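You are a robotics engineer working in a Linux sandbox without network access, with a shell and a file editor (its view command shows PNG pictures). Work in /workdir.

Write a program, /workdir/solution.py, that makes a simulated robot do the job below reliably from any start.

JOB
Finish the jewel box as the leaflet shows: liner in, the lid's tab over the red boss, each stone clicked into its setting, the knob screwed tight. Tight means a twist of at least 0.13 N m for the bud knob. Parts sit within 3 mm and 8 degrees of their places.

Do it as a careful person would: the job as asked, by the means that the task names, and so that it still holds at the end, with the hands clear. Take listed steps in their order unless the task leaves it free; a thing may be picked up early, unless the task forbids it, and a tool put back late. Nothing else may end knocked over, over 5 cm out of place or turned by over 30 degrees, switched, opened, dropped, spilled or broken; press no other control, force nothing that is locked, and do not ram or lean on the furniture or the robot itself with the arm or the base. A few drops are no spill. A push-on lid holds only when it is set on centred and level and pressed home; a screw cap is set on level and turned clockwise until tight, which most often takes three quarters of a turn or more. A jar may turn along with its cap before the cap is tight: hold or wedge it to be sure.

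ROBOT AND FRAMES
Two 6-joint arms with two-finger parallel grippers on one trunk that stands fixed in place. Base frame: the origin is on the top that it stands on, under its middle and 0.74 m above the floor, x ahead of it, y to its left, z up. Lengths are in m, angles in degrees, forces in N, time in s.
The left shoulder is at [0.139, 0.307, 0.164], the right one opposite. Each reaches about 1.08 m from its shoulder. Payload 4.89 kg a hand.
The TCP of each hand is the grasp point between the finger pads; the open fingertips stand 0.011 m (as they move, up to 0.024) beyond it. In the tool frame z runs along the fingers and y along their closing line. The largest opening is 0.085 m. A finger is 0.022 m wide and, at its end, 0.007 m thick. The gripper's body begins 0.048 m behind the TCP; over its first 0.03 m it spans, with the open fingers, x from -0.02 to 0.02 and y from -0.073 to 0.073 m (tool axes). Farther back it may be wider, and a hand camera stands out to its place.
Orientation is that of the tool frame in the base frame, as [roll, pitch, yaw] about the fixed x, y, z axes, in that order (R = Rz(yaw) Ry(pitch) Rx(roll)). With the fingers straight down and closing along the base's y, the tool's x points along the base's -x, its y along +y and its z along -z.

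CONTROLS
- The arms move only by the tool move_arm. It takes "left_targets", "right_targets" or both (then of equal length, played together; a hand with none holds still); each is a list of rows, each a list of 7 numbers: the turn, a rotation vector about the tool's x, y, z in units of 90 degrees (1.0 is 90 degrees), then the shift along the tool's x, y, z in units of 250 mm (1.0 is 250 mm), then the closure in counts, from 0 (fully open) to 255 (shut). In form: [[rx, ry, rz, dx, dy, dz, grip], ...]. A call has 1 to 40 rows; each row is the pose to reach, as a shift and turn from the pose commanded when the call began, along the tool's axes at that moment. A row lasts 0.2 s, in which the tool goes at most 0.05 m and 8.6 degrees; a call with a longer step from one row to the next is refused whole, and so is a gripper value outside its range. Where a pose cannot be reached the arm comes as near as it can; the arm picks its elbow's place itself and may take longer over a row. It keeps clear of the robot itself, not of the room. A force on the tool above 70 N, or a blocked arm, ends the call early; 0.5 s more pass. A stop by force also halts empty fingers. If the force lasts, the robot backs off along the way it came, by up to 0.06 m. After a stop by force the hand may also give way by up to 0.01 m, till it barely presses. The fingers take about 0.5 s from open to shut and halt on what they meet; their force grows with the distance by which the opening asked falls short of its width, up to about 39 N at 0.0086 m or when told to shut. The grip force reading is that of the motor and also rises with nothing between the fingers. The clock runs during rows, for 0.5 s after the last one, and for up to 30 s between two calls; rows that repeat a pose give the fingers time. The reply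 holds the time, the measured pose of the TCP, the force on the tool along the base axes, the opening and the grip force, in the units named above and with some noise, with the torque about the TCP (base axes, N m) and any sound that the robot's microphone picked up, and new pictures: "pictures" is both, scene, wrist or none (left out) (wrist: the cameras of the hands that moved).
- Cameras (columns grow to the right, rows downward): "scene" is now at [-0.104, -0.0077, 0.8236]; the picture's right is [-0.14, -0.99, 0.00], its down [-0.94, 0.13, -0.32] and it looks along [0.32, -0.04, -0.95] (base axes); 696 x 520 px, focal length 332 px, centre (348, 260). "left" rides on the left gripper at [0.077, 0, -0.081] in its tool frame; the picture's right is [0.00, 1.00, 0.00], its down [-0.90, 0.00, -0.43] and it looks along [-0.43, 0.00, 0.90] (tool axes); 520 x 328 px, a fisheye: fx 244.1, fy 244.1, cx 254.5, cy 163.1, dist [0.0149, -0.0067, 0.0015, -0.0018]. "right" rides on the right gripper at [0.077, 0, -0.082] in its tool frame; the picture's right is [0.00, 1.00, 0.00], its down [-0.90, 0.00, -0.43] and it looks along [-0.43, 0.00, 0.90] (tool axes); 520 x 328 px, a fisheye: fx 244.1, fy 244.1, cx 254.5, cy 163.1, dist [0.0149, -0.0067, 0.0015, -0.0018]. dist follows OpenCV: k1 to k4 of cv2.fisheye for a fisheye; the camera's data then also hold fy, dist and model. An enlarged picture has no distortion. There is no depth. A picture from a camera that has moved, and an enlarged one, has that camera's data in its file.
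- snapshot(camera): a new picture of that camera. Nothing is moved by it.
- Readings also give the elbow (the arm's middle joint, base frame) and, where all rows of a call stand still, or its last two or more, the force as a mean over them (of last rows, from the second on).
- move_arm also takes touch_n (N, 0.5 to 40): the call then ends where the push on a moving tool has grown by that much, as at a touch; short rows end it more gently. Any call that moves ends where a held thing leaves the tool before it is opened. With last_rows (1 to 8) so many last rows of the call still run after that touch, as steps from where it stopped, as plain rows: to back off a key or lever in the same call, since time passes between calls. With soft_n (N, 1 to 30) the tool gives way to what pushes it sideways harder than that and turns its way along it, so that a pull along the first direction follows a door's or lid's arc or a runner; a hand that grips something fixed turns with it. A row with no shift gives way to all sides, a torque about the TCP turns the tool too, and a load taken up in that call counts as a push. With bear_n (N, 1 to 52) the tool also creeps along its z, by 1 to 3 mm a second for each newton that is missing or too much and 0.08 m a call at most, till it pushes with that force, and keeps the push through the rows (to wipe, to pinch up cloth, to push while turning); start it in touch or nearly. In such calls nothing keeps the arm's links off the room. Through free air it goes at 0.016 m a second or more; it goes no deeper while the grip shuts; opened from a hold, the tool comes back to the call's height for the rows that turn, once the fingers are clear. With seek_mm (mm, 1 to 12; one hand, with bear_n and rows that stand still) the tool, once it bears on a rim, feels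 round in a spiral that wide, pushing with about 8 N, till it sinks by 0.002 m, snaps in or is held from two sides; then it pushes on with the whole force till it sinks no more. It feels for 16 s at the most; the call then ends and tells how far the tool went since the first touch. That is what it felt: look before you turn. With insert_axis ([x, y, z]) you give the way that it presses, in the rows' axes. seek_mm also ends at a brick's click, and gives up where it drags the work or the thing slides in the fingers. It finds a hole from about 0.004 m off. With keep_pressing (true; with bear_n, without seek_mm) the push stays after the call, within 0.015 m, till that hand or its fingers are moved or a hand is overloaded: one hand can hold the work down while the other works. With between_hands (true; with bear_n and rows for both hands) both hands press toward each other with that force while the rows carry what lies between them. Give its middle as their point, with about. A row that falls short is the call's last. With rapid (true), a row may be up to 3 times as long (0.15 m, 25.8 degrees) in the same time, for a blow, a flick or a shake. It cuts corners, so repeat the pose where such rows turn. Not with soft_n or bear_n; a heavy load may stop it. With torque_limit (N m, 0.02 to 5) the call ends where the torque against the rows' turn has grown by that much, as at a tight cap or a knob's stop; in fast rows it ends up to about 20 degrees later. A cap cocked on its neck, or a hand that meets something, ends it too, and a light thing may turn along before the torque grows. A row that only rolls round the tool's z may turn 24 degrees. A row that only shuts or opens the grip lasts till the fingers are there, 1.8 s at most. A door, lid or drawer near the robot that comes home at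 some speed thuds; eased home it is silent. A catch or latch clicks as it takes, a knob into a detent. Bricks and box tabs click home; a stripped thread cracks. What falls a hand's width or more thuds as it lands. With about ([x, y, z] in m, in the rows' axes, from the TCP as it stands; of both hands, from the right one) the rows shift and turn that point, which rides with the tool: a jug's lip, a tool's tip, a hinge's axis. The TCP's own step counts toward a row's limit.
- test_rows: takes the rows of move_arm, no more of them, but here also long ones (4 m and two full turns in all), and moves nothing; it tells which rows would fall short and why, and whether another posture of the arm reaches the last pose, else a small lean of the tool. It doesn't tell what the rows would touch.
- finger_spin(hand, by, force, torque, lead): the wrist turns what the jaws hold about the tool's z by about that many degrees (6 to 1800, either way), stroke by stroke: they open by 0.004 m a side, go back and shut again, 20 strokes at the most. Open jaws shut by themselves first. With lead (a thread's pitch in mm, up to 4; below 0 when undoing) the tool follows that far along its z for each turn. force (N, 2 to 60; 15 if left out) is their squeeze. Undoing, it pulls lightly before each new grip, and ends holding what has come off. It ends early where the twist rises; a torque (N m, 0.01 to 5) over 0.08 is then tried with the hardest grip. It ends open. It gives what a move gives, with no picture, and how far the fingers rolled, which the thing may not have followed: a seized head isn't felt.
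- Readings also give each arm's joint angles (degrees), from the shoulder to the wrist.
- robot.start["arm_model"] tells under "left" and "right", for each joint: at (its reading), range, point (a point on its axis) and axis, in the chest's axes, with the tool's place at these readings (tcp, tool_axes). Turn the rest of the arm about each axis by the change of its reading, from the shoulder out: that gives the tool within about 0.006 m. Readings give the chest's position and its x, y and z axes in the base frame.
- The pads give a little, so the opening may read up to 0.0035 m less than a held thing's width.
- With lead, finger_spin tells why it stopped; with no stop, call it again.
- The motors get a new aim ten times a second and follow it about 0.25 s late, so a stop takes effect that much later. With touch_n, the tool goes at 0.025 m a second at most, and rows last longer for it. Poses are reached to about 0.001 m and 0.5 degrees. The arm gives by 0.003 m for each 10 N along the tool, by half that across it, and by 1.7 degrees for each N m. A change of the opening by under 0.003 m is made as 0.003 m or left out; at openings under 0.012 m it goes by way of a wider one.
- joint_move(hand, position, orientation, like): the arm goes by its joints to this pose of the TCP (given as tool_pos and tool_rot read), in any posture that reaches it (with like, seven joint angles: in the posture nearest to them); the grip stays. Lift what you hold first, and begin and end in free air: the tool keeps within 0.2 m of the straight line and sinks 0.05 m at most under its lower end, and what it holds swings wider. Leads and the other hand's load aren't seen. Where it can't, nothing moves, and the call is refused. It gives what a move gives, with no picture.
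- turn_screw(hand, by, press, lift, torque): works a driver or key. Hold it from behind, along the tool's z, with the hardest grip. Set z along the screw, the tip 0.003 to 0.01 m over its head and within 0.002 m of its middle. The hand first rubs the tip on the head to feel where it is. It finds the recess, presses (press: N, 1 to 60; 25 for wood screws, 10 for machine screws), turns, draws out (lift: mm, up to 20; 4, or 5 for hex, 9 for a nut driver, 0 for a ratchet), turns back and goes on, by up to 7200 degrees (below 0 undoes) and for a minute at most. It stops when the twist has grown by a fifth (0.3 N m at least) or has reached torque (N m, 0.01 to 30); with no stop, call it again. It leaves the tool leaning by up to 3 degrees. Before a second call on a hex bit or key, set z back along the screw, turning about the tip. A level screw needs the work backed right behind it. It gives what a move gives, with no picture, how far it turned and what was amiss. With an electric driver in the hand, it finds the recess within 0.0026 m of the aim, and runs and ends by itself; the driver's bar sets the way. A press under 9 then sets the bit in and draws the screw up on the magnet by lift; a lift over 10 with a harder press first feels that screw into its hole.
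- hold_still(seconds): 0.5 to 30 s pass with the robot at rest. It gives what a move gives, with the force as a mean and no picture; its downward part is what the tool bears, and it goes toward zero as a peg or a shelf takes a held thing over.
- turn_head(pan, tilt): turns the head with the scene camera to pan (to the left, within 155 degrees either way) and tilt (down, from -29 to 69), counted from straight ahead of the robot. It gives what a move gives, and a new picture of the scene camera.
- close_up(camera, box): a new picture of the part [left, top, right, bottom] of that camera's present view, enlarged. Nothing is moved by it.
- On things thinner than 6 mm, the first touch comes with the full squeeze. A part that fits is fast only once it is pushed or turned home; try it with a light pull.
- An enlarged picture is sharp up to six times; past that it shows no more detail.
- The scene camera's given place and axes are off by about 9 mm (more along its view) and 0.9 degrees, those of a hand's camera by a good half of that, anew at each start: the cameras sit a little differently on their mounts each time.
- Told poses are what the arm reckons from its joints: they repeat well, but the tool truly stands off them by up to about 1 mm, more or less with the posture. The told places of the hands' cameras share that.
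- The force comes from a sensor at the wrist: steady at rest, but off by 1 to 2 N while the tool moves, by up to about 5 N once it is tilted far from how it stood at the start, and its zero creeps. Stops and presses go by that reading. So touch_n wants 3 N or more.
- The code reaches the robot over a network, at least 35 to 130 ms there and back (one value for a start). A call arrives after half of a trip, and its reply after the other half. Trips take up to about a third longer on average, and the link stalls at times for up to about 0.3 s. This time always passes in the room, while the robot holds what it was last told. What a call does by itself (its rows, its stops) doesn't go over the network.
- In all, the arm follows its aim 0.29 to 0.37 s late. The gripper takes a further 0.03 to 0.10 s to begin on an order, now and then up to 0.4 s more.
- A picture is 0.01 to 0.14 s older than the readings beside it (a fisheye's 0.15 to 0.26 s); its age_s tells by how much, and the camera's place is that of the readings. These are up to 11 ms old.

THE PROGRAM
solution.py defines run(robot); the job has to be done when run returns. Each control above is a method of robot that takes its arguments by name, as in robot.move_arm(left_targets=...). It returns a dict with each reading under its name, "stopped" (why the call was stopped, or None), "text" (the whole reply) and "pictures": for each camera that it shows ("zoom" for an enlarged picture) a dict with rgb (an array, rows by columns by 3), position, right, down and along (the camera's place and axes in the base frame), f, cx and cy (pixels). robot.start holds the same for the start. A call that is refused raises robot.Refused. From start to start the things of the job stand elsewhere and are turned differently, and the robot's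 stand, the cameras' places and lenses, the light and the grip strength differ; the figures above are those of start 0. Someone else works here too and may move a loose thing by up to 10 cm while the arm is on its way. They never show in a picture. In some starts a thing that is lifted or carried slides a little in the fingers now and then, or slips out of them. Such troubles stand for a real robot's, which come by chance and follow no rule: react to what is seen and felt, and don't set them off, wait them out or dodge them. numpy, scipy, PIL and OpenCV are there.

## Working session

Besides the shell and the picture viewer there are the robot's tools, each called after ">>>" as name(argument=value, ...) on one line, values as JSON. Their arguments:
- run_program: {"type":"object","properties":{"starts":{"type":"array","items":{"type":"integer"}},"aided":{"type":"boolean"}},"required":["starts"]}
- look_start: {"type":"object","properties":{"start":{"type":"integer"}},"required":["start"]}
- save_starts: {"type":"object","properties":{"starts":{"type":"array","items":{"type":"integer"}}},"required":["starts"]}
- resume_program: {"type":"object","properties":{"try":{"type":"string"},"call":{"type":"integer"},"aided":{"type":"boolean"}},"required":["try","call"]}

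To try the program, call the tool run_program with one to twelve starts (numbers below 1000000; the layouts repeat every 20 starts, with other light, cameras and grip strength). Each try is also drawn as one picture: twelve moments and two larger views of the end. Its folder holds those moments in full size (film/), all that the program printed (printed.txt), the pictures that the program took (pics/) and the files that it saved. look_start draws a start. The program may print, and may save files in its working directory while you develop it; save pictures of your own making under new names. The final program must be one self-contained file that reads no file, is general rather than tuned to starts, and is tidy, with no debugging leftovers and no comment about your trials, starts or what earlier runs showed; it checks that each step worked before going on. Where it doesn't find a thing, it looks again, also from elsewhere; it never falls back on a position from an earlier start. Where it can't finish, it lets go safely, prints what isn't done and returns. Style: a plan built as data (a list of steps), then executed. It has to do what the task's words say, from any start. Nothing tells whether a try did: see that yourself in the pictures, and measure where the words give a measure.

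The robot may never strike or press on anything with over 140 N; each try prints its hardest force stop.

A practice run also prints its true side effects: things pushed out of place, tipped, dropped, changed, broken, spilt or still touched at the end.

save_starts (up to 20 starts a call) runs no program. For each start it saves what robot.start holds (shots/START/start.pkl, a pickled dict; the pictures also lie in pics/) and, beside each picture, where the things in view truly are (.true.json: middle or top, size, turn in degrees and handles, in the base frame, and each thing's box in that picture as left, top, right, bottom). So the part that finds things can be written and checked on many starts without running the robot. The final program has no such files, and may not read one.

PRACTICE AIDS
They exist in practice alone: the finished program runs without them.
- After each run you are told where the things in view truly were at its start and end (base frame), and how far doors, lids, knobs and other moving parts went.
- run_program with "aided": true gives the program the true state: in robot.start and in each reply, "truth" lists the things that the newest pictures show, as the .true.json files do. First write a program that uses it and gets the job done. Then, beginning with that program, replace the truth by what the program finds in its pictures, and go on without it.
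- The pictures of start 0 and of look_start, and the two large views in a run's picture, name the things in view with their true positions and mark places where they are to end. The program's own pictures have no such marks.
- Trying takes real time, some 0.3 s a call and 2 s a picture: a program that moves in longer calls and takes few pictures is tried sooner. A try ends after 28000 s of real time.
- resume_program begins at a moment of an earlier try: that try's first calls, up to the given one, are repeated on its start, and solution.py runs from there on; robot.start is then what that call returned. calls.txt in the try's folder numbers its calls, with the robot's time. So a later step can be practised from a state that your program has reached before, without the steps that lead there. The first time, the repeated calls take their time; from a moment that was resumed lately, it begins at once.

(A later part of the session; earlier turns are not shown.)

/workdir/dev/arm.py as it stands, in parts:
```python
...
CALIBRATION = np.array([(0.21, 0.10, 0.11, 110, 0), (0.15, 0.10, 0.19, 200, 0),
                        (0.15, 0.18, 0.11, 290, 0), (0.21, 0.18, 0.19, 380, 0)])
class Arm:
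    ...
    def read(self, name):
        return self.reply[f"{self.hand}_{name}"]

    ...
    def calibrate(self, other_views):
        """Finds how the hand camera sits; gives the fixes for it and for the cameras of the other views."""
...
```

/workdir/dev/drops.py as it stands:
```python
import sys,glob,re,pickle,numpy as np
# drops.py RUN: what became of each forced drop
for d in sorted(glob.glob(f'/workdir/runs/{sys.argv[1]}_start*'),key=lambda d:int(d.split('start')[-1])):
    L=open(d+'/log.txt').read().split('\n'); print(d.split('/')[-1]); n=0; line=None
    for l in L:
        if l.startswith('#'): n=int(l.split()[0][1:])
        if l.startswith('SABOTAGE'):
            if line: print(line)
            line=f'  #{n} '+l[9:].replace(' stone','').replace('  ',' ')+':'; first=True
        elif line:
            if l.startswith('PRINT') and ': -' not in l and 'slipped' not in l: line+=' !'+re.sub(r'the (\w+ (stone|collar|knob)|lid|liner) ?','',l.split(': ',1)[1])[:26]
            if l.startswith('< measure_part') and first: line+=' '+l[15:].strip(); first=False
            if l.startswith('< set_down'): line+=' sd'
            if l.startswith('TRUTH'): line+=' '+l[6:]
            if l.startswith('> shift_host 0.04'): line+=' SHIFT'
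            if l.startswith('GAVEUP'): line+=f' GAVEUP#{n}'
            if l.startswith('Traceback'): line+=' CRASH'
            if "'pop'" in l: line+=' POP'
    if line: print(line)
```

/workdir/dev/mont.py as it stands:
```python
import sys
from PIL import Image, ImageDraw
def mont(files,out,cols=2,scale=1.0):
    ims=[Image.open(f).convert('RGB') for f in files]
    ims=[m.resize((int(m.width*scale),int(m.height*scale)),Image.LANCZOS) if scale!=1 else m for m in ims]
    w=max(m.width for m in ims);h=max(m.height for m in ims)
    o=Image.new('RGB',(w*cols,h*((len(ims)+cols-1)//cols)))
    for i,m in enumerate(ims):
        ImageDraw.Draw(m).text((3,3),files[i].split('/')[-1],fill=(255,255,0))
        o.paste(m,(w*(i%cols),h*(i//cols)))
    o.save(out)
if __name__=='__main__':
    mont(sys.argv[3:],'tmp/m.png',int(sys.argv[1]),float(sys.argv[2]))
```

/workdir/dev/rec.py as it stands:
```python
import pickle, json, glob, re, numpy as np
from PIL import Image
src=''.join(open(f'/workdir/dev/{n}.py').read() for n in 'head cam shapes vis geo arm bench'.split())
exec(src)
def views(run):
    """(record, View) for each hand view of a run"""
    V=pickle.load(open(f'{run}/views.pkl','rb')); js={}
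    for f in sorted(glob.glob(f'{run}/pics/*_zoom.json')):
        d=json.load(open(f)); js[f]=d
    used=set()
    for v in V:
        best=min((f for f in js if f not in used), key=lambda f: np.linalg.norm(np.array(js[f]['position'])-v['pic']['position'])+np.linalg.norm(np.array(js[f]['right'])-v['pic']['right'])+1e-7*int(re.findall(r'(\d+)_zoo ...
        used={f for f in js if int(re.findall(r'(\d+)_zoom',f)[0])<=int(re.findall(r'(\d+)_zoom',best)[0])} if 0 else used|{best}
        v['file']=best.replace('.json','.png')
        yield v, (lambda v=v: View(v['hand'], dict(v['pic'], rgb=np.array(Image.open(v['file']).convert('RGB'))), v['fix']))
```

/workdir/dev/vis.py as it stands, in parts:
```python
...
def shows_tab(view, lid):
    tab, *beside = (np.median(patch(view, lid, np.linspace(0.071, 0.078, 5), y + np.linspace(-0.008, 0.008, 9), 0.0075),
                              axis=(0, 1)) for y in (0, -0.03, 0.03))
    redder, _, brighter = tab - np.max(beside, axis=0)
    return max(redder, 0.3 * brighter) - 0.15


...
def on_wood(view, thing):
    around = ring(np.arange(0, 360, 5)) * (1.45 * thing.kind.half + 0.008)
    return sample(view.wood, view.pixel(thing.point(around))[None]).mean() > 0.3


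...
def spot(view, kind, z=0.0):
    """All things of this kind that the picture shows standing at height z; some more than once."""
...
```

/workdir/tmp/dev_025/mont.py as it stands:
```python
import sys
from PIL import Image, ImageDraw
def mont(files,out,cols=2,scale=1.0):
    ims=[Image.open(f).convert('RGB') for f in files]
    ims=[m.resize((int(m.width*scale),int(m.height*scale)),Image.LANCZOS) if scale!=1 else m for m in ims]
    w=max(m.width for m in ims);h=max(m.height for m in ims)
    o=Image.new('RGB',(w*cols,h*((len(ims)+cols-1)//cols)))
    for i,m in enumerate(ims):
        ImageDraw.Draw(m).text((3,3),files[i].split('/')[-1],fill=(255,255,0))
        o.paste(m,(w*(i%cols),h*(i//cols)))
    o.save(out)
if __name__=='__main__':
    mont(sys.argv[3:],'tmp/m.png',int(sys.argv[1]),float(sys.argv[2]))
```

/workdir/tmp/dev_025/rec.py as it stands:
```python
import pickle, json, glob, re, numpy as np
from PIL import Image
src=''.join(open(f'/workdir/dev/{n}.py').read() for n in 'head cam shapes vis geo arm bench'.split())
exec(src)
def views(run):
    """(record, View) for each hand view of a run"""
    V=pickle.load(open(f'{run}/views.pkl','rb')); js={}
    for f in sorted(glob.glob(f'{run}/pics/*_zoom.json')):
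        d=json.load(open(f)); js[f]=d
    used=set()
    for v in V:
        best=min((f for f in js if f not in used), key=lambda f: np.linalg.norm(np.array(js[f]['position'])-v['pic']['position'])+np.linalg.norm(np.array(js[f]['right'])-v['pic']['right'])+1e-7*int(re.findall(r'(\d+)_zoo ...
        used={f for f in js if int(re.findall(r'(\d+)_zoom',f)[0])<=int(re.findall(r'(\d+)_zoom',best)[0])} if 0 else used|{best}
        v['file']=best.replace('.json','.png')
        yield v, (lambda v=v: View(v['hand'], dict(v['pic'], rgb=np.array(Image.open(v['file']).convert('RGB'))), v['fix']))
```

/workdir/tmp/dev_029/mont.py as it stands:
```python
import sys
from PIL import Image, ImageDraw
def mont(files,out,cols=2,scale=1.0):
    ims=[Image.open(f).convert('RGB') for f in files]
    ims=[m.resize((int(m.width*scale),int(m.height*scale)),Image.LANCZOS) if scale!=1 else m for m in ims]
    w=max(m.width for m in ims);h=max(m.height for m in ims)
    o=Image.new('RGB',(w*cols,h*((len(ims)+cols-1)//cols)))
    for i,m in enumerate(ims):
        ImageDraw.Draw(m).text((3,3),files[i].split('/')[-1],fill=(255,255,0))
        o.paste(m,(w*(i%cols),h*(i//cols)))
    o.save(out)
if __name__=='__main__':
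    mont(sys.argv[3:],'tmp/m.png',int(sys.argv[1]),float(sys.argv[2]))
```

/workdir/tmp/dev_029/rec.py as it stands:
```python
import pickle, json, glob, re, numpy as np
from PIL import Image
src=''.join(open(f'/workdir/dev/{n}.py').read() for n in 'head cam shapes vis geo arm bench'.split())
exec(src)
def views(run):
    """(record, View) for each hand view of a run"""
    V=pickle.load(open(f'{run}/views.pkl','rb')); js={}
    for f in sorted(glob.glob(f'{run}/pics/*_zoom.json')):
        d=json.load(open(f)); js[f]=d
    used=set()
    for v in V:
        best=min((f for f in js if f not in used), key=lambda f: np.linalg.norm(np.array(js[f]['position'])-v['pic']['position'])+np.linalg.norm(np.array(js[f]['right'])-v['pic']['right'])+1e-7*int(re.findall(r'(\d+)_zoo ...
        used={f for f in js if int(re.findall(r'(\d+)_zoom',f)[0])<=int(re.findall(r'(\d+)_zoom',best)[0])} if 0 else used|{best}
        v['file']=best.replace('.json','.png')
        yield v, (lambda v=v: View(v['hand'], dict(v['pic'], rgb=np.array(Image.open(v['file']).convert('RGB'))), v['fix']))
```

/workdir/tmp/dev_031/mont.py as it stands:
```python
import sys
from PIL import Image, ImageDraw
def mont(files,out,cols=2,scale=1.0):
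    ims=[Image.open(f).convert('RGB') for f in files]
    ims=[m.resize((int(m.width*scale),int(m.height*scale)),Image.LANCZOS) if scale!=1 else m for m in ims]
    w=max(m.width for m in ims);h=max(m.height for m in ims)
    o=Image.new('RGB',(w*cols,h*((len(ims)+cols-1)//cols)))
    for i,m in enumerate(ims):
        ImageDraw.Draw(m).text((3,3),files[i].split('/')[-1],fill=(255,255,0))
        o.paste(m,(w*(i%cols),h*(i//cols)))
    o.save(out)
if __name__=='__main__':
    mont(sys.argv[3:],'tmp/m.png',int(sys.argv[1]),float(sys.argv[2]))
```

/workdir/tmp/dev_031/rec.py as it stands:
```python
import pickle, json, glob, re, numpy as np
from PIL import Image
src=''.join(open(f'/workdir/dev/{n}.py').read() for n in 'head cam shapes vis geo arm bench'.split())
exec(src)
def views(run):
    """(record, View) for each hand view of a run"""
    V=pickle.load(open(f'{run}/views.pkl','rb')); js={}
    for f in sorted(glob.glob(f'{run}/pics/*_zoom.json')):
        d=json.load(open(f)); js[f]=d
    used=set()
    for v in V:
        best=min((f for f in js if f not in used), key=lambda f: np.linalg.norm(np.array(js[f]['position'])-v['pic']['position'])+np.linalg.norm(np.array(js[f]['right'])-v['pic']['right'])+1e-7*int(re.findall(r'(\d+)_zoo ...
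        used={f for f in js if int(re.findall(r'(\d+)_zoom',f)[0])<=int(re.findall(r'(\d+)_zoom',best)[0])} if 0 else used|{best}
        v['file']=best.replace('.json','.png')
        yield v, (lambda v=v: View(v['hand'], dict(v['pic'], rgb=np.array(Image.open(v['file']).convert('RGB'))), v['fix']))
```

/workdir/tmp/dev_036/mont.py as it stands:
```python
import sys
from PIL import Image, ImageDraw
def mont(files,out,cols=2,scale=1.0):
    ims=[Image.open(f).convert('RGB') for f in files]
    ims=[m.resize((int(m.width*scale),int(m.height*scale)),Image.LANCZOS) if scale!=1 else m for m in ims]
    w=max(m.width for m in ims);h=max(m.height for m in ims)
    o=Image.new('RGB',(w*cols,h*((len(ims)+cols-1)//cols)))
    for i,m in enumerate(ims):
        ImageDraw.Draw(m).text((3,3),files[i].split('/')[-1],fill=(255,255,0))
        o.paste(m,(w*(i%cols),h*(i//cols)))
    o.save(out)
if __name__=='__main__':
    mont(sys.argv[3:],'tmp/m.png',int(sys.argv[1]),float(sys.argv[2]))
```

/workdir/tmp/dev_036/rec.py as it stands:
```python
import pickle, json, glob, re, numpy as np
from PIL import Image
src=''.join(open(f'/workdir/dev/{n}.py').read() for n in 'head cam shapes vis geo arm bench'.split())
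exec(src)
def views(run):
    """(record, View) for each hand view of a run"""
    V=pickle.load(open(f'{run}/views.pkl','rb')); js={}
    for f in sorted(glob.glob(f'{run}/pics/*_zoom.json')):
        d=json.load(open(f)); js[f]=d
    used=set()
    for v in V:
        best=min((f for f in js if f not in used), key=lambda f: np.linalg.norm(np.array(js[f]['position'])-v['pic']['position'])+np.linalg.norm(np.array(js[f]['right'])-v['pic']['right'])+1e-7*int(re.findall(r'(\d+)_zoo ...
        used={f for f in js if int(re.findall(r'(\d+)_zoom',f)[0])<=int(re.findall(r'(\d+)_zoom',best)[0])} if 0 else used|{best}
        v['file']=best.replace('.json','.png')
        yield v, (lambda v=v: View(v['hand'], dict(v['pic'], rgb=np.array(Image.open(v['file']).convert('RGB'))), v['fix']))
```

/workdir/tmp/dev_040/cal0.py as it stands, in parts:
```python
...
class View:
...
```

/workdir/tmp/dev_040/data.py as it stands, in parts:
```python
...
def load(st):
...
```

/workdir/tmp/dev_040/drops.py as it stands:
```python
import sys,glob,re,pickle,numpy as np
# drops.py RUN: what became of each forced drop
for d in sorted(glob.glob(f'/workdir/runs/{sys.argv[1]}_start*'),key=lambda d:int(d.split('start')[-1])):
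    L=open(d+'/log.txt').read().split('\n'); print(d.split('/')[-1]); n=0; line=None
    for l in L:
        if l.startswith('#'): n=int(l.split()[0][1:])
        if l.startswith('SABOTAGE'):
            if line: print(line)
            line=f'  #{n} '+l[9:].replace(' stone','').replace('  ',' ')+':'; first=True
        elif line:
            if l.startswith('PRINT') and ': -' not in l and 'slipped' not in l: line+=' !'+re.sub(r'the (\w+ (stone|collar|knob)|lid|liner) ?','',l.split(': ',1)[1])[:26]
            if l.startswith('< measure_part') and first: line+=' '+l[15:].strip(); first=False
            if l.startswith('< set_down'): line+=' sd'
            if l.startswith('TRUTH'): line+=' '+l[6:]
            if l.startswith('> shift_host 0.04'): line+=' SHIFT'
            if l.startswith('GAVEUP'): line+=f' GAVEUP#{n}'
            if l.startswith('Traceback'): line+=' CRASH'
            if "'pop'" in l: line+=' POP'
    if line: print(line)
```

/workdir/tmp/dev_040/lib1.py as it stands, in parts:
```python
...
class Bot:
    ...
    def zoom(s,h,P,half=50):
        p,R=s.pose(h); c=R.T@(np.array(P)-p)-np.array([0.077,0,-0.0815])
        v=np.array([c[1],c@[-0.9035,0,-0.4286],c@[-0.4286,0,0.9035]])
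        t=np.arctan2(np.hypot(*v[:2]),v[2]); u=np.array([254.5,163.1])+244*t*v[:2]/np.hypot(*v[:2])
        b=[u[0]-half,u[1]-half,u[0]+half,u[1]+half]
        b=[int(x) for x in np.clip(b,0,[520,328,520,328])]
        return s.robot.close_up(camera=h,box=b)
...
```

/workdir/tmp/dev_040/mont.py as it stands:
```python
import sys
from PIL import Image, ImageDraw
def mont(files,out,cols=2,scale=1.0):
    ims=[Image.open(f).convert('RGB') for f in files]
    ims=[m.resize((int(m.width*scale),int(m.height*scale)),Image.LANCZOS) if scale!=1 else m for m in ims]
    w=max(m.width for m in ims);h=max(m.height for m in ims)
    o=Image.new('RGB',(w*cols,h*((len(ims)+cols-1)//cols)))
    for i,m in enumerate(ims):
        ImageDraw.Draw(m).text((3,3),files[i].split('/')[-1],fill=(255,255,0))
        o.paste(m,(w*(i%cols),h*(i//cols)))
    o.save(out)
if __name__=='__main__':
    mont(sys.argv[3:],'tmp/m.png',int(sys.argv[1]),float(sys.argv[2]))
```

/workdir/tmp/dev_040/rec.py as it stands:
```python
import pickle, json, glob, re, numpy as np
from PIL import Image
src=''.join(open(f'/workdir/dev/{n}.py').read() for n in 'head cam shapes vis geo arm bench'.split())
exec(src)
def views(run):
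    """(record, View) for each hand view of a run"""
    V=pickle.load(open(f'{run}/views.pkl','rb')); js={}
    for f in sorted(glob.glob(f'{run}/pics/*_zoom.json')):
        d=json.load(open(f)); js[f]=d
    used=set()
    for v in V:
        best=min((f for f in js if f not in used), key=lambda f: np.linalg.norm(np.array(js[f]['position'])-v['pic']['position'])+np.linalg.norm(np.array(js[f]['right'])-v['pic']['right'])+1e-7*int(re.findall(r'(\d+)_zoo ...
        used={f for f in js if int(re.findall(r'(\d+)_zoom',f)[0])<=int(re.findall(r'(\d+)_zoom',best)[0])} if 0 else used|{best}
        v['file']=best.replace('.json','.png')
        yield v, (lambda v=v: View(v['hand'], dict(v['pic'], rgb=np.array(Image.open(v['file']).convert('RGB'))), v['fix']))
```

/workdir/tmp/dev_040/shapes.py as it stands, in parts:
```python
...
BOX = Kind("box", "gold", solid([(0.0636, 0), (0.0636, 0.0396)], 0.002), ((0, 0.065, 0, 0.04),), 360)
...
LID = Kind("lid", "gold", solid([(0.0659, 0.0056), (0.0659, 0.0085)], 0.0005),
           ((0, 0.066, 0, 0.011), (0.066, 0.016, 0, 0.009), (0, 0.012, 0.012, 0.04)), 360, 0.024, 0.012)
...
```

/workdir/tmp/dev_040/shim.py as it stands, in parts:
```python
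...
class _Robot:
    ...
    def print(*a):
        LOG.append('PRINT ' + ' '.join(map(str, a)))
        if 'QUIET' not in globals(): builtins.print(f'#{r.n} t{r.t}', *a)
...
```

>>> run_program(starts=[1,5,7,17], aided=true)

```text
start 1: the program ran to its end; ended at 1706 s after 1167 calls; force stops 0; side effects: none; picture: runs/042_start1/film.png
truly, at the start (base frame, m): velvet liner middle [0.218, -0.179, 0.013], turned 53.0 degrees; jewel box lid middle [0.027, -0.201, 0.02], turned 87.0 degrees; lotus collar middle [-0.041, 0.094, 0.004], turned 71.0 degrees; square turquoise stone middle [0.127, 0.121, 0.007], turned 55.0 degrees; square turquoise stone middle [0.246, 0.058, 0.007], turned 141.0 degrees; square turquoise stone middle [0.271, 0.146, 0.007], turned 91.0 degrees; square turquoise stone middle [0.248, 0.357, 0.007], turned 120.0 degrees; round coral stone middle [0.282, 0.101, 0.008], turned 45.0 degrees; round coral stone middle [0.118, 0.196, 0.008], turned 133.0 degrees; round lapis stone middle [0.18, 0.181, 0.008], turned 96.0 degrees; round lapis stone middle [0.163, 0.375, 0.008], turned 116.0 degrees; bud knob middle [0.081, 0.251, 0.014], turned 89.0 degrees; jewel box middle [0.131, 0.0, 0.02], turned 90.0 degrees
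truly, at the end (base frame, m): velvet liner middle [0.131, 0.001, 0.017], turned 89.0 degrees; jewel box lid middle [0.139, 0.0, 0.054], turned 89.0 degrees; lotus collar middle [0.131, 0.0, 0.061], turned -59.0 degrees; square turquoise stone middle [0.175, -0.045, 0.052], turned 178.0 degrees; square turquoise stone middle [0.087, 0.047, 0.052], turned 88.0 degrees; square turquoise stone middle [0.085, -0.043, 0.052], turned -92.0 degrees; square turquoise stone middle [0.177, 0.045, 0.052], turned -92.0 degrees; round coral stone middle [0.086, 0.002, 0.052], turned -65.0 degrees; round coral stone middle [0.176, 0.0, 0.052], turned -119.0 degrees; round lapis stone middle [0.132, 0.046, 0.052], turned 152.0 degrees; round lapis stone middle [-0.148, 0.179, 0.009], turned -17.0 degrees; bud knob middle [0.131, 0.001, 0.079], turned -159.0 degrees
calls 1167 time 1705.6 cpu 63

start 5: the program ran to its end; ended at 2383 s after 1647 calls; force stops 0; side effects: jb blue0 on the floor; picture: runs/042_start5/film.png
truly, at the start (base frame, m): velvet liner middle [0.233, -0.239, 0.013], turned 93.0 degrees; jewel box lid middle [0.051, -0.163, 0.02], turned 100.0 degrees; lotus collar middle [0.094, 0.16, 0.004], turned 106.0 degrees; square turquoise stone middle [0.284, 0.154, 0.007], turned 95.0 degrees; square turquoise stone middle [0.218, 0.13, 0.007], turned 121.0 degrees; square turquoise stone middle [0.25, 0.19, 0.007], turned 92.0 degrees; square turquoise stone middle [0.072, 0.239, 0.007], turned 118.0 degrees; round coral stone middle [0.14, 0.214, 0.008], turned 94.0 degrees; round coral stone middle [0.259, 0.302, 0.008], turned 128.0 degrees; round lapis stone middle [0.218, 0.292, 0.008], turned 70.0 degrees; round lapis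 stone middle [0.171, 0.283, 0.008], turned 119.0 degrees; bud knob middle [0.038, 0.294, 0.014], turned 83.0 degrees; jewel box middle [0.131, 0.0, 0.02], turned 90.0 degrees
truly, at the end (base frame, m): jewel box lid middle [0.141, -0.001, 0.054], turned 86.0 degrees; lotus collar middle [0.132, -0.001, 0.061], turned -154.0 degrees; square turquoise stone middle [0.085, -0.043, 0.052], turned -4.0 degrees; square turquoise stone middle [0.092, 0.047, 0.052], turned -94.0 degrees; square turquoise stone middle [0.181, 0.041, 0.052], turned 176.0 degrees; square turquoise stone middle [0.175, -0.049, 0.052], turned -3.0 degrees; round coral stone middle [0.178, -0.004, 0.052], turned 86.0 degrees; round coral stone middle [0.123, 0.364, 0.009], turned 71.0 degrees; round lapis stone middle [0.585, 0.613, -0.731], turned -99.0 degrees; round lapis stone middle [0.137, 0.044, 0.052], turned 20.0 degrees; bud knob middle [0.133, -0.001, 0.079], turned -67.0 degrees
calls 1647 time 2382.9 cpu 77

start 7: the program ran to its end; ended at 1776 s after 1324 calls; force stops 0; side effects: none; picture: runs/042_start7/film.png
truly, at the start (base frame, m): velvet liner middle [0.218, -0.243, 0.013], turned 94.0 degrees; jewel box lid middle [0.024, -0.238, 0.02], turned 105.0 degrees; lotus collar middle [0.083, 0.251, 0.004], turned 109.0 degrees; square turquoise stone middle [0.283, 0.093, 0.007], turned 54.0 degrees; square turquoise stone middle [0.244, 0.061, 0.007], turned 82.0 degrees; square turquoise stone middle [0.062, 0.104, 0.007], turned 80.0 degrees; square turquoise stone middle [0.012, 0.22, 0.007], turned 158.0 degrees; round coral stone middle [0.255, 0.232, 0.008], turned 63.0 degrees; round coral stone middle [0.218, 0.238, 0.008],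 turned 86.0 degrees; round lapis stone middle [0.157, 0.15, 0.008], turned 89.0 degrees; round lapis stone middle [0.177, 0.277, 0.008], turned 85.0 degrees; bud knob middle [-0.012, 0.301, 0.014], turned 66.0 degrees
truly, at the end (base frame, m): velvet liner middle [0.132, 0.0, 0.017], turned 87.0 degrees; jewel box lid middle [0.139, -0.001, 0.054], turned 87.0 degrees; lotus collar middle [0.132, 0.0, 0.061], turned -154.0 degrees; square turquoise stone middle [0.173, -0.048, 0.052], turned -3.0 degrees; square turquoise stone middle [0.089, 0.047, 0.052], turned -93.0 degrees; square turquoise stone middle [0.178, 0.042, 0.052], turned 87.0 degrees; square turquoise stone middle [0.084, -0.043, 0.052], turned -93.0 degrees; round coral stone middle [0.086, 0.002, 0.052], turned 67.0 degrees; round coral stone middle [0.176, -0.003, 0.052], turned 178.0 degrees; round lapis stone middle [0.133, 0.045, 0.052], turned 157.0 degrees; round lapis stone middle [0.113, 0.027, 0.052], turned 150.0 degrees; bud knob middle [0.131, 0.0, 0.079], turned 156.0 degrees
calls 1324 time 1776.3 cpu 76

start 17: the program ran to its end; ended at 582 s after 367 calls; force stops 0; side effects: none; picture: runs/042_start17/film.png
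truly, at the start (base frame, m): velvet liner middle [0.202, -0.242, 0.013], turned 113.0 degrees; jewel box lid middle [0.026, -0.158, 0.02], turned 90.0 degrees; lotus collar middle [0.14, 0.109, 0.004], turned 87.0 degrees; square turquoise stone middle [0.242, 0.169, 0.007], turned 36.0 degrees; square turquoise stone middle [0.261, 0.076, 0.007], turned 70.0 degrees; square turquoise stone middle [0.189, 0.106, 0.007], turned 93.0 degrees; square turquoise stone middle [0.165, 0.205, 0.007], turned 156.0 degrees; round coral stone middle [0.091, 0.279, 0.008], turned 99.0 degrees; round coral stone middle [0.04, 0.228, 0.008], turned 152.0 degrees; round lapis stone middle [0.241, 0.291, 0.008], turned 87.0 degrees; round lapis stone middle [0.222, 0.228, 0.008], turned 129.0 degrees; bud knob middle [-0.041, 0.222, 0.014], turned 118.0 degrees
truly, at the end (base frame, m): velvet liner middle [0.2, -0.24, 0.013], turned 158.0 degrees; jewel box lid middle [0.026, -0.158, 0.02], turned 90.0 degrees; lotus collar middle [0.14, 0.109, 0.004], turned 87.0 degrees; square turquoise stone middle [0.242, 0.169, 0.007], turned 36.0 degrees; square turquoise stone middle [0.261, 0.076, 0.007], turned 70.0 degrees; square turquoise stone middle [0.189, 0.106, 0.007], turned 93.0 degrees; square turquoise stone middle [0.165, 0.205, 0.007], turned 156.0 degrees; round coral stone middle [0.091, 0.279, 0.008], turned 99.0 degrees; round coral stone middle [0.04, 0.228, 0.008], turned 152.0 degrees; round lapis stone middle [0.241, 0.291, 0.008], turned 87.0 degrees; round lapis stone middle [0.222, 0.228, 0.008], turned 129.0 degrees; bud knob middle [-0.041, 0.222, 0.014], turned 118.0 degrees
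calls 367 time 581.8 cpu 7
```

```bash
cd /workdir; python3 dev/drops.py 042 | cut -c1-330
```

```text
042_start1
  #151 turquoise [0.098 0.  0.125]: <turquoise/ [127.2, 119.9, -0.0] y54.8 c0.65> 0/0 0/0 !no hand can get there. 0/0 0/0 !no hand can get there. 0/0 !no hand can get there. SHIFT 0/0 sd 0/0
  #444 coral [0.098 0.01 0.124]: <coral/ [99.3, 19.8, 44.0] y142.7 c0.58> 0/0 sd 0/0 sd 90/90 sd 0/0
  #593 coral [0.098 0.002 0.125]: <coral/ [131.5, -24.1, 44.0] y-32.3 c0.44> 90/90 sd 90/90 sd 0/0 sd
  #740 lapis [0.097 0.002 0.125]: <lapis/ [-148.4, 179.8, -0.0] y75.2 c0.53> 90/90 !no hand can get there. sd 90/90 sd 0/0 90/90 !no hand can get there. 90/90 !no hand can get there. 90/90 !no hand can get there. 90/90 !no hand can get there. 90/90 !no hand can get there. 90/90 !no hand can get there. 90/90 !no hand can get ther
042_start5
  #146 turquoise [0.098 0.001 0.125]: <turquoise [100.5, 49.8, 44.0] y79.8 c0.74> 0/18 sd 0/0 0/0
  #255 turquoise [0.106 0.007 0.125]: <turquoise [112.5, 18.0, 44.0] y112.5 c0.78> 0/0 sd 0/0 0/0
  #396 coral [ 0.098 -0.001 0.125]: <coral// [117.3, 43.5, 44.0] y79.4 c0.95> 180/26 sd sd 90/90 sd 180/180 sd 90/90 sd 0/0 0/0
  #608 coral [ 0.098 -0.001 0.125]: <coral/ [124.1, 364.5, -0.0] y-18.1 c0.93> 90/90 !no hand can get there. 90/90 !no hand can get there. 90/90 !no hand can get there. 90/90 !no hand can get there. 90/90 !no hand can get there. 90/90 !no hand can get there. GAVEUP#796
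  #808 lapis [ 0.098 -0.001 0.125]: <lapis [108.1, 38.0, 44.0] y61.0 c0.99> 0/0 sd 0/0 0/0
  #925 lapis [0.109 0.024 0.12 ]: !no lapis stone is to be se SHIFT !no lapis stone is to be se SHIFT !no lapis stone is to be se SHIFT !no lapis stone is to be se SHIFT !no lapis stone is to be se SHIFT !no lapis stone is to be se GAVEUP#1498 <lotus [94.3, 161.4, 0.0] y61.5 c0.86> sd !slid in the fingers. sd 0/0
042_start7
  #120 turquoise [0.097 0.  0.125]: <turquoise [126.6, 29.5, 44.0] y92.7 c0.62> 0/160 sd 0/? !went down without a click, sd 180/? sd 90/90 sd 0/0 0/0
  #333 turquoise [0.098 0.001 0.125]: <turquoise/ [283.8, 91.3, -0.0] y-125.4 c0.57> 0/0 0/0 !no hand can get there. 0/0 !no hand can get there. 0/0 0/0 !no hand can get there. 0/0 !no hand can get there. SHIFT 0/0 sd 0/0
  #651 coral [0.103 0.011 0.122]: <coral [109.2, 20.6, 44.0] y77.3 c0.80> 0/0 sd 0/0 sd 90/90 sd 180/180 sd 90/90 sd 0/0
  #859 coral [0.103 0.006 0.125]: <coral [111.3, 7.1, 44.0] y88.8 c0.68> 0/0 sd 0/0
  #963 lapis [0.098 0.001 0.125]: <lapis/ [142.7, 92.4, -0.0] y26.3 c0.49> 0/0 sd 90/90 sd 0/0
  #1086 lapis [0.105 0.014 0.123]: <lapis [111.5, 26.5, 44.0] y87.1 c1.00> 0/0 !no hand can get there. 0/0 !no hand can get there. 0/0 !no hand can get there. 0/0 !no hand can get there. 0/0 !no hand can get there. 0/0 !no hand can get there. GAVEUP#1238
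042_start17
```

```bash
cd /workdir; grep -E "PRINT" runs/042_start17/log.txt | cut -c1-120; sed -n 1,200p runs/042_start17/log.txt | awk '/^> do/{f=1} f' | grep -v -E "joint|^> (measure|free|find)|^< free" | sed -n 18,75p | cut -c1-175
```

```text
PRINT To fit the liner: no hand can get there.
PRINT To fit the liner: no hand can get there.
PRINT To fit the liner: no hand can get there.
PRINT To fit the liner: no hand can get there.
PRINT To fit the liner: no hand can get there.
PRINT To fit the liner: no hand can get there.
PRINT To fit the liner: no hand can get there.
PRINT To fit the liner: -.
PRINT To fit the liner: -.
PRINT To fit the liner: -.
PRINT Could not fit the liner. Not done: fit the liner; fit the lid; fit the turquoise stone; fit the turquoise stone; f
#28 move_ l t41.0 14  [0.0156, -0.1871, 0.1253] [179.7, -0.1, 89.8] F[0.9, -0.2, 0.1] M0.01 w0.085   e[-0.0, -0.0, 0.3]
#29 move_ l t42.1 2  [0.0156, -0.1871, 0.1248] [179.8, -0.1, 89.7] F[0.7, -0.5, 0.2] M-0.01 w0.085   e[-0.0, -0.0, -0.2]
#30 picture
#32 move_ l t43.2 1  [0.0258, -0.1751, 0.125] [179.8, -0.1, 90.2] F[-0.1, 0.1, -0.6] M0.0 w0.085   e[0.2, 0.0, 0.0]
#33 move_ l t44.3 2  [0.0256, -0.1752, 0.1249] [179.8, -0.1, 90.2] F[-0.1, -0.1, -0.7] M-0.01 w0.085   e[0.0, -0.1, -0.1]
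#34 picture
< measure_host  <box [27.1, -140.1, -0.0] y0.1 c0.33>
#36 move_ l t47.5 12  [0.0571, -0.1403, 0.1248] [-179.7, 0.1, 0.1] F[-0.6, -0.4, 0.2] M0.0 w0.085   e[-0.0, -0.2, -0.2]
#37 move_ l t48.6 2  [0.057, -0.1404, 0.1247] [-179.7, 0.1, 0.2] F[-0.5, -0.3, 0.1] M0.01 w0.085   e[-0.1, -0.3, -0.3]
#38 picture
#40 move_ l t53.5 20  [0.0398, -0.1582, 0.1252] [179.9, 0.1, 159.2] F[0.3, 0.2, 0.4] M0.0 w0.085   e[0.3, -0.5, 0.2]
#41 move_ l t57.0 14  [0.0276, -0.1701, 0.1249] [-179.9, 0.1, -89.9] F[0.1, -0.3, 0.3] M0.01 w0.085   e[0.4, 0.0, -0.1]
#42 move_ l t58.0 2  [0.0276, -0.1701, 0.1249] [-179.9, 0.1, -90.0] F[0.0, -0.2, 0.1] M0.01 w0.085   e[0.4, 0.0, -0.1]
#43 picture
#44 move_ l t59.0 1  [0.0275, -0.1695, 0.1596] [-179.9, 0.1, -90.0] F[0.0, -0.6, 0.1] M-0.01 w0.085   e[0.3, 0.6, -0.4]
#51 move_ r t76.5 14  [0.2095, 0.1003, 0.1093] [180.0, 0.5, 110.0] F[0.1, 0.1, -0.2] M0.02 w0.085   e[-0.5, 0.3, -0.7]
#52 move_ r t77.6 2  [0.21, 0.1003, 0.1096] [180.0, 0.2, 110.0] F[0.0, 0.2, 0.0] M0.01 w0.085   e[0.0, 0.3, -0.4]
#53 picture
#55 move_ r t80.8 12  [0.1503, 0.0995, 0.1902] [179.9, 0.2, -160.1] F[0.1, 0.6, -0.1] M0.0 w0.085   e[0.3, -0.5, 0.2]
#56 move_ r t81.9 2  [0.1505, 0.0996, 0.1899] [179.9, 0.2, -160.3] F[-0.1, 0.1, -0.4] M0.0 w0.085   e[0.5, -0.4, -0.1]
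#57 picture
#59 move_ r t85.1 12  [0.1495, 0.1805, 0.1105] [179.9, -0.3, -69.8] F[-0.2, 0.4, 0.3] M0.0 w0.085   e[-0.5, 0.5, 0.5]
#60 move_ r t86.2 2  [0.1495, 0.1803, 0.1105] [179.9, -0.2, -69.9] F[-0.3, 0.2, 0.4] M-0.01 w0.085   e[-0.5, 0.3, 0.5]
#61 picture
#63 move_ r t89.4 12  [0.2098, 0.1799, 0.1903] [-179.9, 0.0, 20.1] F[-0.4, 0.8, -0.4] M-0.01 w0.085   e[-0.2, -0.1, 0.3]
#64 move_ r t90.5 2  [0.2099, 0.1799, 0.1902] [-179.9, 0.0, 20.0] F[-0.4, 0.4, -0.4] M-0.01 w0.085   e[-0.1, -0.1, 0.2]
#65 picture
#67 move_ r t96.1 20  [0.1404, 0.0, 0.0898] [179.9, 0.1, -89.8] F[-0.2, 0.6, 0.0] M0.01 w0.085   e[0.4, 0.0, -0.2]
#68 move_ r t100.8 20  [0.1405, 0.0, 0.0895] [-180.0, 0.0, 113.5] F[-0.1, 0.4, -0.1] M0.0 w0.085   e[0.5, 0.0, -0.5]
#69 move_ r t103.0 8  [0.0273, -0.1105, 0.1248] [179.9, -0.1, 90.2] F[0.4, 0.3, -0.1] M-0.01 w0.085   e[0.2, -0.4, -0.2]
#70 move_ r t104.1 2  [0.0276, -0.11, 0.1249] [-180.0, 0.1, 90.2] F[0.1, 0.4, -0.1] M-0.01 w0.085   e[0.5, 0.1, -0.1]
#71 picture
< find_host  <box [27.1, -140.1, -0.0] y-179.9 c0.33>
> fetch <liner [202.8, -241.7, 0.0] y-67.3 c0.96>
> pick <liner [202.8, -241.7, 0.0] y-67.3 c0.96>
#72 move_ r t105.1 1  [0.0275, -0.1104, 0.1596] [-180.0, 0.0, 90.2] F[-0.5, 0.1, -0.4] M-0.01 w0.085   e[0.4, -0.3, -0.4]
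#79 move_ l t122.9 16  [0.202, -0.2418, 0.104] [180.0, -0.1, 112.8] F[-0.7, 0.0, 0.0] M-0.01 w0.0296   e[-0.8, -0.1, -0.3]
#80 move_ l t123.9 2  [0.2026, -0.2418, 0.1042] [-179.9, 0.0, 112.7] F[0.1, 0.0, 0.1] M0.0 w0.0296   e[-0.2, -0.1, -0.1]
#81 picture
< measure_part <liner [201.6, -241.7, -0.0] y-67.3 c0.88> 
#83 move_ l t125.0 1  [0.2019, -0.2414, 0.1042] [-179.9, 0.0, 112.7] F[0.1, 0.1, -0.1] M0.01 w0.0296   e[0.3, 0.3, -0.1]
#84 move_ l t128.7 15 {'touch_n': 4} [0.2022, -0.2415, 0.0343] [-179.9, 0.0, 112.7] F[0.1, -0.6, 0.5] M0.02 w0.0296   e[0.6, 0.2, 0.0]
#85 move_ l t130.0 2  [0.2022, -0.2414, 0.0344] [-179.8, 0.0, 112.6] F[-0.2, -0.4, 0.3] M0.0 w0.016   e[0.6, 0.3, 0.1]
#86 move_ l t131.1 2  [0.2021, -0.2414, 0.0344] [-179.9, 0.0, 112.6] F[0.5, -0.8, 0.7] M0.02 w0.016   e[0.5, 0.3, 0.1]
#87 picture
   truth in hand [-0.5 -0.3 21.4] yaw 113.0 tilt 0
< pick True <liner [-0.3, 0.1, 34.4] y179.9 c0.65>
< fetch  
> put_in liner(0, 0, 0.004) 1.0
! put_in: no hand can get there
PRINT To fit the liner: no hand can get there.
> set_down 
#89 move_ l t134.0 10  [0.1999, -0.2403, 0.0917] [179.9, -0.1, 157.3] F[0.4, -0.7, 0.3] M0.0 w0.016   e[0.1, -0.4, -0.0]
#90 move_ l t137.4 15 {'touch_n': 4} [0.1996, -0.2401, 0.0344] [179.9, -0.1, 157.3] F[0.0, 0.1, 0.1] M0.0 w0.016 the force on the tool changed by as much as was asked; the com
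#91 move_ l t138.7 2  [0.1996, -0.2402, 0.0343] [180.0, 0.0, 157.8] F[-0.4, 0.0, 0.5] M0.02 w0.0374   e[0.0, -0.1, -0.1]
#92 move_ l t139.8 2  [0.1993, -0.2398, 0.0845] [180.0, 0.0, 157.8] F[0.3, 0.0, -0.3] M-0.01 w0.0374   e[-0.3, 0.3, 0.1]
< set_down <liner [199.8, -240.0, -0.0] y-22.6 c1.00> 
#95 move_ l t143.2 9  [0.0273, -0.1728, 0.125] [179.8, 0.2, 90.0] F[0.1, -0.4, 0.2] M-0.01 w0.0842   e[0.1, 0.3, 0.0]
```

```bash
cd /workdir; grep -m1 "< survey" runs/042_start17/log.txt | cut -c1-420; for r in 037_start17 036_start37; do grep -m1 "< survey" runs/$r/log.txt | cut -c1-200; done; ls runs/042_start17/pics/*zoom.png | head -3; python3 - <<'E'
import sys,glob; sys.path.insert(0,'dev')
from mont import mont
f=sorted(glob.glob('runs/042_start17/pics/*zoom.png'))
mont(f[:2]+f[6:9],'tmp/m.png',3,0.55)
E
```

```text
< survey  <box [15.7, -154.1, -0.0] y-0.1 c0.97> <liner [202.8, -241.7, 0.0] y-67.3 c0.96> <lotus [141.4, 107.6, 0.0] y5.9 c0.72> <lapis [242.6, 291.3, -0.0] y44.1 c1.00> <lapis [223.4, 228.6, -0.0] y27.9 c1.00> <coral [41.0, 228.6, -0.0] y69.1 c0.99> <coral [91.9, 279.9, -0.0] y29.5 c0.99> <turquoise [166.7, 205.5, -0.0] y66.2 c0.97> <turquoise [243.5, 169.0, -0.0] y34.9 c0.96> <turquoise [191.3, 107.0, -0.0] y91.0 
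< survey  <box [15.2, -153.9, -0.0] y89.7 c0.96> <liner [202.5, -242.0, 0.0] y112.5 c0.96> <lotus [142.1, 107.9, 0.0] y5.7 c0.72> <lapis [244.0, 291.8, -0.0] y31.2 c1.00> <lapis [224.5, 229.0, -0.0] y
< survey  <box [130.7, -0.4, -0.0] y89.9 c0.67> <liner [201.4, -240.8, 0.0] y112.7 c0.97> <lid [17.2, -156.9, 0.0] y-1.5 c0.52> <lotus [139.8, 109.1, 0.0] y1.4 c0.72> <lapis [221.8, 229.9, -0.0] y44.3
runs/042_start17/pics/009_zoom.png
runs/042_start17/pics/010_zoom.png
runs/042_start17/pics/017_zoom.png
```

View /workdir/tmp/m.png

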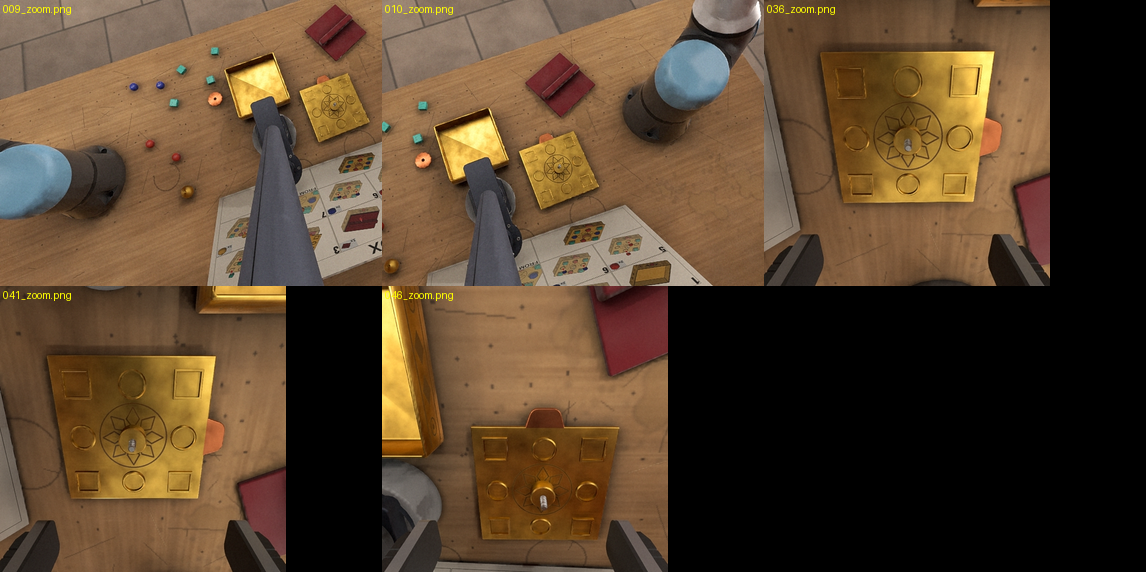

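```bash
cd /workdir; cat > tmp/t_sv.py <<'E'
import sys; sys.path.insert(0,'/workdir/dev')
from rec import *
from multiprocessing import Pool
import os
def pic(f):
    d=json.load(open(f)); d['rgb']=np.array(Image.open(f.replace('.json','.png')).convert('RGB')); return d
def one(d):
    cv2.setNumThreads(1)
    F=sorted(glob.glob(d+'/pics/*_zoom.json'))[:6]; P=[pic(f) for f in F]
    c=d+'/fixes.pkl'
    if not os.path.exists(c):
        pickle.dump(calibrate([View('left',p) for p in P[2:]]+[View('scene',p) for p in P[:2]],(CALIBRATION*[1,-1,1,-1,1]).mean(0)),open(c,'wb'))
    fx=pickle.load(open(c,'rb'))['scene']; V=[View('scene',p,fx) for p in P[:2]]
    R={}
    for k in (BOX,LID):
        for v in V:
            for t in spot(v,k):
                if not on_wood(v,t): continue
                where='box' if abs(t.at[0]-0.131)<0.035 and abs(t.at[1])<0.08 else 'lid' if t.at[1]<-0.1 and t.at[0]<0.1 else 'other'
                key=k.name+'@'+where; val=(round(t.clarity,2), round(shows_tab(v,t),2) if k is LID else 0)
                R[key]=max(R.get(key,(0,0)),val)
    L=open(d+'/log.txt').read()
    hb=[float(x) for x in re.findall(r'< measure_host +<box .* c(\S+)>',L)]; hl=[float(x) for x in re.findall(r'< measure_host +<lid .* c(\S+)>',L)]
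    return f"{d[5:].replace('_start',':'):7}"+' '.join(f"{k} {R[k][0]}{'/'+str(R[k][1]) if k[0]=='l' else ''}" for k in ('box@box','lid@lid','box@lid','lid@box','box@other','lid@other') if k in R)+f" | hand box {hb[:2]} lid min {min(hl or [9])}"
ds={}
for d in sorted(glob.glob('runs/029_*')+glob.glob('runs/03*')+glob.glob('runs/04*')):
    if os.path.exists(d+'/log.txt') and len(glob.glob(d+'/pics/*_zoom.json'))>8 and '< survey' in open(d+'/log.txt').read()[:4000]: ds[int(d.split('start')[-1])]=d
with Pool(8) as p:
    for o in p.map(one,[ds[k] for k in sorted(ds)]): print(o)
E
python3 tmp/t_sv.py
```

```text
042:1  box@box 0.47 lid@lid 0.57/0.15 box@lid 0.69 | hand box [0.92, 0.93] lid min 0.71
041:2  box@box 0.69 lid@lid 0.68/0.12 box@lid 0.55 | hand box [0.86, 0.85] lid min 0.68
029:3  box@box 0.57 lid@lid 0.59/0.12 box@lid 0.57 | hand box [0.97, 0.98] lid min 0.72
037:4  box@box 0.53 lid@lid 0.79/0.14 box@lid 0.69 | hand box [0.84, 0.89] lid min 0.68
042:5  box@box 0.68 lid@lid 0.51/0.08 box@lid 0.73 | hand box [0.84, 0.89] lid min 0.69
041:6  box@box 0.56 lid@lid 0.53/0.1 box@lid 0.62 | hand box [0.98, 0.98] lid min 0.76
042:7  box@box 0.69 lid@lid 0.73/0.14 box@lid 0.7 | hand box [0.93, 0.92] lid min 0.72
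029:8  box@box 0.55 lid@lid 0.72/0.16 box@lid 0.49 | hand box [0.7, 0.78] lid min 0.65
040:9  box@box 0.58 lid@lid 0.52/0.13 box@lid 0.53 | hand box [0.99, 0.97] lid min 0.74
037:10 box@box 0.7 lid@lid 0.62/0.15 box@lid 0.57 | hand box [0.97, 0.97] lid min 0.57
029:12 box@box 0.71 lid@lid 0.52/0.11 box@lid 0.52 | hand box [0.97, 0.96] lid min 0.78
040:13 box@box 0.67 lid@lid 0.77/0.11 box@lid 0.61 | hand box [0.85, 0.85] lid min 0.73
037:14 box@box 0.66 lid@lid 0.74/0.06 box@lid 0.56 | hand box [0.77, 0.8] lid min 0.57
041:16 box@box 0.7 lid@lid 0.53/0.14 box@lid 0.52 | hand box [0.94, 0.97] lid min 0.77
042:17 box@box 0.75 lid@lid 0.57/0.14 box@lid 0.98 | hand box [0.33, 0.4] lid min 9
040:18 box@box 0.64 lid@lid 0.7/0.12 box@lid 0.52 | hand box [0.84, 0.82] lid min 0.72
031:20 box@box 0.7 lid@lid 0.65/0.12 box@lid 0.69 | hand box [0.97, 0.97] lid min 0.75
031:21 box@box 0.64 lid@lid 0.65/0.14 box@lid 0.7 | hand box [0.67, 0.66] lid min 0.47
031:22 box@box 0.66 lid@lid 0.55/0.13 box@lid 0.54 | hand box [0.9, 0.88] lid min 0.76
031:23 box@box 0.65 lid@lid 0.68/0.13 box@lid 0.7 | hand box [0.88, 0.86] lid min 0.74
031:24 box@box 0.33 lid@lid 0.87/0.15 box@lid 0.69 | hand box [0.84, 0.95] lid min 9
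031:25 box@box 0.72 lid@lid 0.58/0.05 box@lid 0.72 | hand box [0.98, 0.98] lid min 0.72
031:26 box@box 0.67 lid@lid 0.52/0.11 box@lid 0.65 | hand box [0.89, 0.95] lid min 0.8
031:27 box@box 0.67 lid@lid 0.55/0.14 box@lid 0.58 | hand box [0.92, 0.88] lid min 0.78
031:28 box@box 0.56 lid@lid 0.77/0.14 box@lid 0.49 | hand box [0.86, 0.96] lid min 0.62
031:29 box@box 0.57 lid@lid 0.52/0.13 box@lid 0.76 | hand box [0.97, 0.97] lid min 0.78
031:30 box@box 0.74 lid@lid 0.55/0.14 box@lid 0.72 | hand box [0.94, 0.92] lid min 0.71
031:31 box@box 0.64 lid@lid 0.68/0.12 box@lid 0.69 | hand box [0.95, 0.92] lid min 0.75
036:32 box@box 0.62 lid@lid 0.55/0.11 box@lid 0.61 | hand box [0.95, 0.91] lid min 0.58
036:33 box@box 0.56 lid@lid 0.65/0.12 box@lid 0.48 | hand box [0.96, 0.92] lid min 0.77
036:34 box@box 0.63 lid@lid 0.68/0.16 box@lid 0.52 | hand box [0.83, 0.9] lid min 0.7
036:35 box@box 0.58 lid@lid 0.74/0.16 box@lid 0.7 | hand box [0.96, 0.93] lid min 0.62
036:36 box@box 0.59 lid@lid 0.53/0.14 box@lid 0.51 | hand box [0.94, 0.95] lid min 0.58
036:37 box@box 0.67 lid@lid 0.52/0.14 box@lid 0.72 | hand box [0.89, 0.9] lid min 0.65
036:38 box@box 0.65 lid@lid 0.58/0.14 box@lid 0.56 | hand box [0.91, 0.97] lid min 0.81
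036:39 box@box 0.57 lid@lid 0.53/0.14 box@lid 0.72 | hand box [0.97, 0.99] lid min 0.78
036:40 box@box 0.74 lid@lid 0.72/0.11 box@lid 0.52 | hand box [0.84, 0.82] lid min 0.75
036:41 box@box 0.66 lid@lid 0.59/0.14 box@lid 0.62 | hand box [0.9, 0.87] lid min 0.68
036:42 box@box 0.64 lid@lid 0.56/0.15 box@lid 0.52 | hand box [0.97, 0.86] lid min 0.8
036:43 box@box 0.34 lid@lid 0.54/0.13 box@lid 0.65 | hand box [0.8, 0.86] lid min 0.69
```

```bash
cd /workdir; cat runs/03*/log.txt runs/04[01]*/log.txt | grep -o -E "< measure_host +<(box|lid) .* c[0-9.]+" | awk '{print $3, substr($NF,2)}' | sort -k1,1 -k2,2n | awk '{if(n[$1]++<8) printf "%s %s; ", $1,$2}'; echo; for r in 1 7; do echo == $r; grep -n -B22 -m2 "no hand can get there" runs/042_start$r/log.txt | grep -E "pick|inspect|measure_part|test|PRINT|put_in|set_down" | cut -c1-230 | tail -12; done; grep "< survey" runs/042_start1/log.txt | sed -n 3p | sed 's/ y[-0-9.]*//g' | cut -c1-700
```

```text
<box 0.41; <box 0.66; <box 0.67; <box 0.76; <box 0.76; <box 0.77; <box 0.77; <box 0.79; <lid 0.47; <lid 0.48; <lid 0.54; <lid 0.55; <lid 0.55; <lid 0.57; <lid 0.57; <lid 0.57; 
== 1
305-> pick <turquoise/ [47.6, 58.7, 0.0] y16.6 c1.00>
306-> inspect <turquoise/ [47.6, 58.7, 0.0] y16.6 c1.00>
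310-> measure_part <turquoise/ [47.6, 58.7, 0.0] y16.6 c1.00> 
311-< measure_part <turquoise/ [46.3, 58.2, -0.0] y15.1 c0.47> 
319-< inspect <turquoise [45.1, 58.1, -0.0] y17.4 c0.66> 
321:! pick: no hand can get there
== 7
541-> pick <turquoise/ [45.1, 51.0, 0.0] y-155.3 c0.99>
542-> inspect <turquoise/ [45.1, 51.0, 0.0] y-155.3 c0.99>
546-> measure_part <turquoise/ [45.1, 51.0, 0.0] y-155.3 c0.99> 
547-< measure_part <turquoise/ [44.0, 52.1, -0.0] y-158.6 c0.62> 
554-< inspect <turquoise [43.4, 51.6, -0.0] y22.7 c0.84> 
556:! pick: no hand can get there
< survey  <lid [130.3, 0.8, 34.0] c0.88> <turquoise [175.1, 46.0, 44.0] c0.00> <turquoise [175.4, -44.0, 44.0] c0.00> <lotus [-39.0, 94.2, 0.0] c0.93> <lapis [165.9, 375.1, -0.0] c1.00> <lapis [182.4, 180.8, -0.0] c1.00> <turquoise/ [47.6, 58.6, 0.0] c1.00> <coral [120.0, 195.8, -0.0] c1.00> <coral [283.8, 100.0, -0.0] c1.00> <bud [82.5, 250.8, -0.0] c0.97> <turquoise/ [247.5, 56.5, 0.0] c0.89>
```

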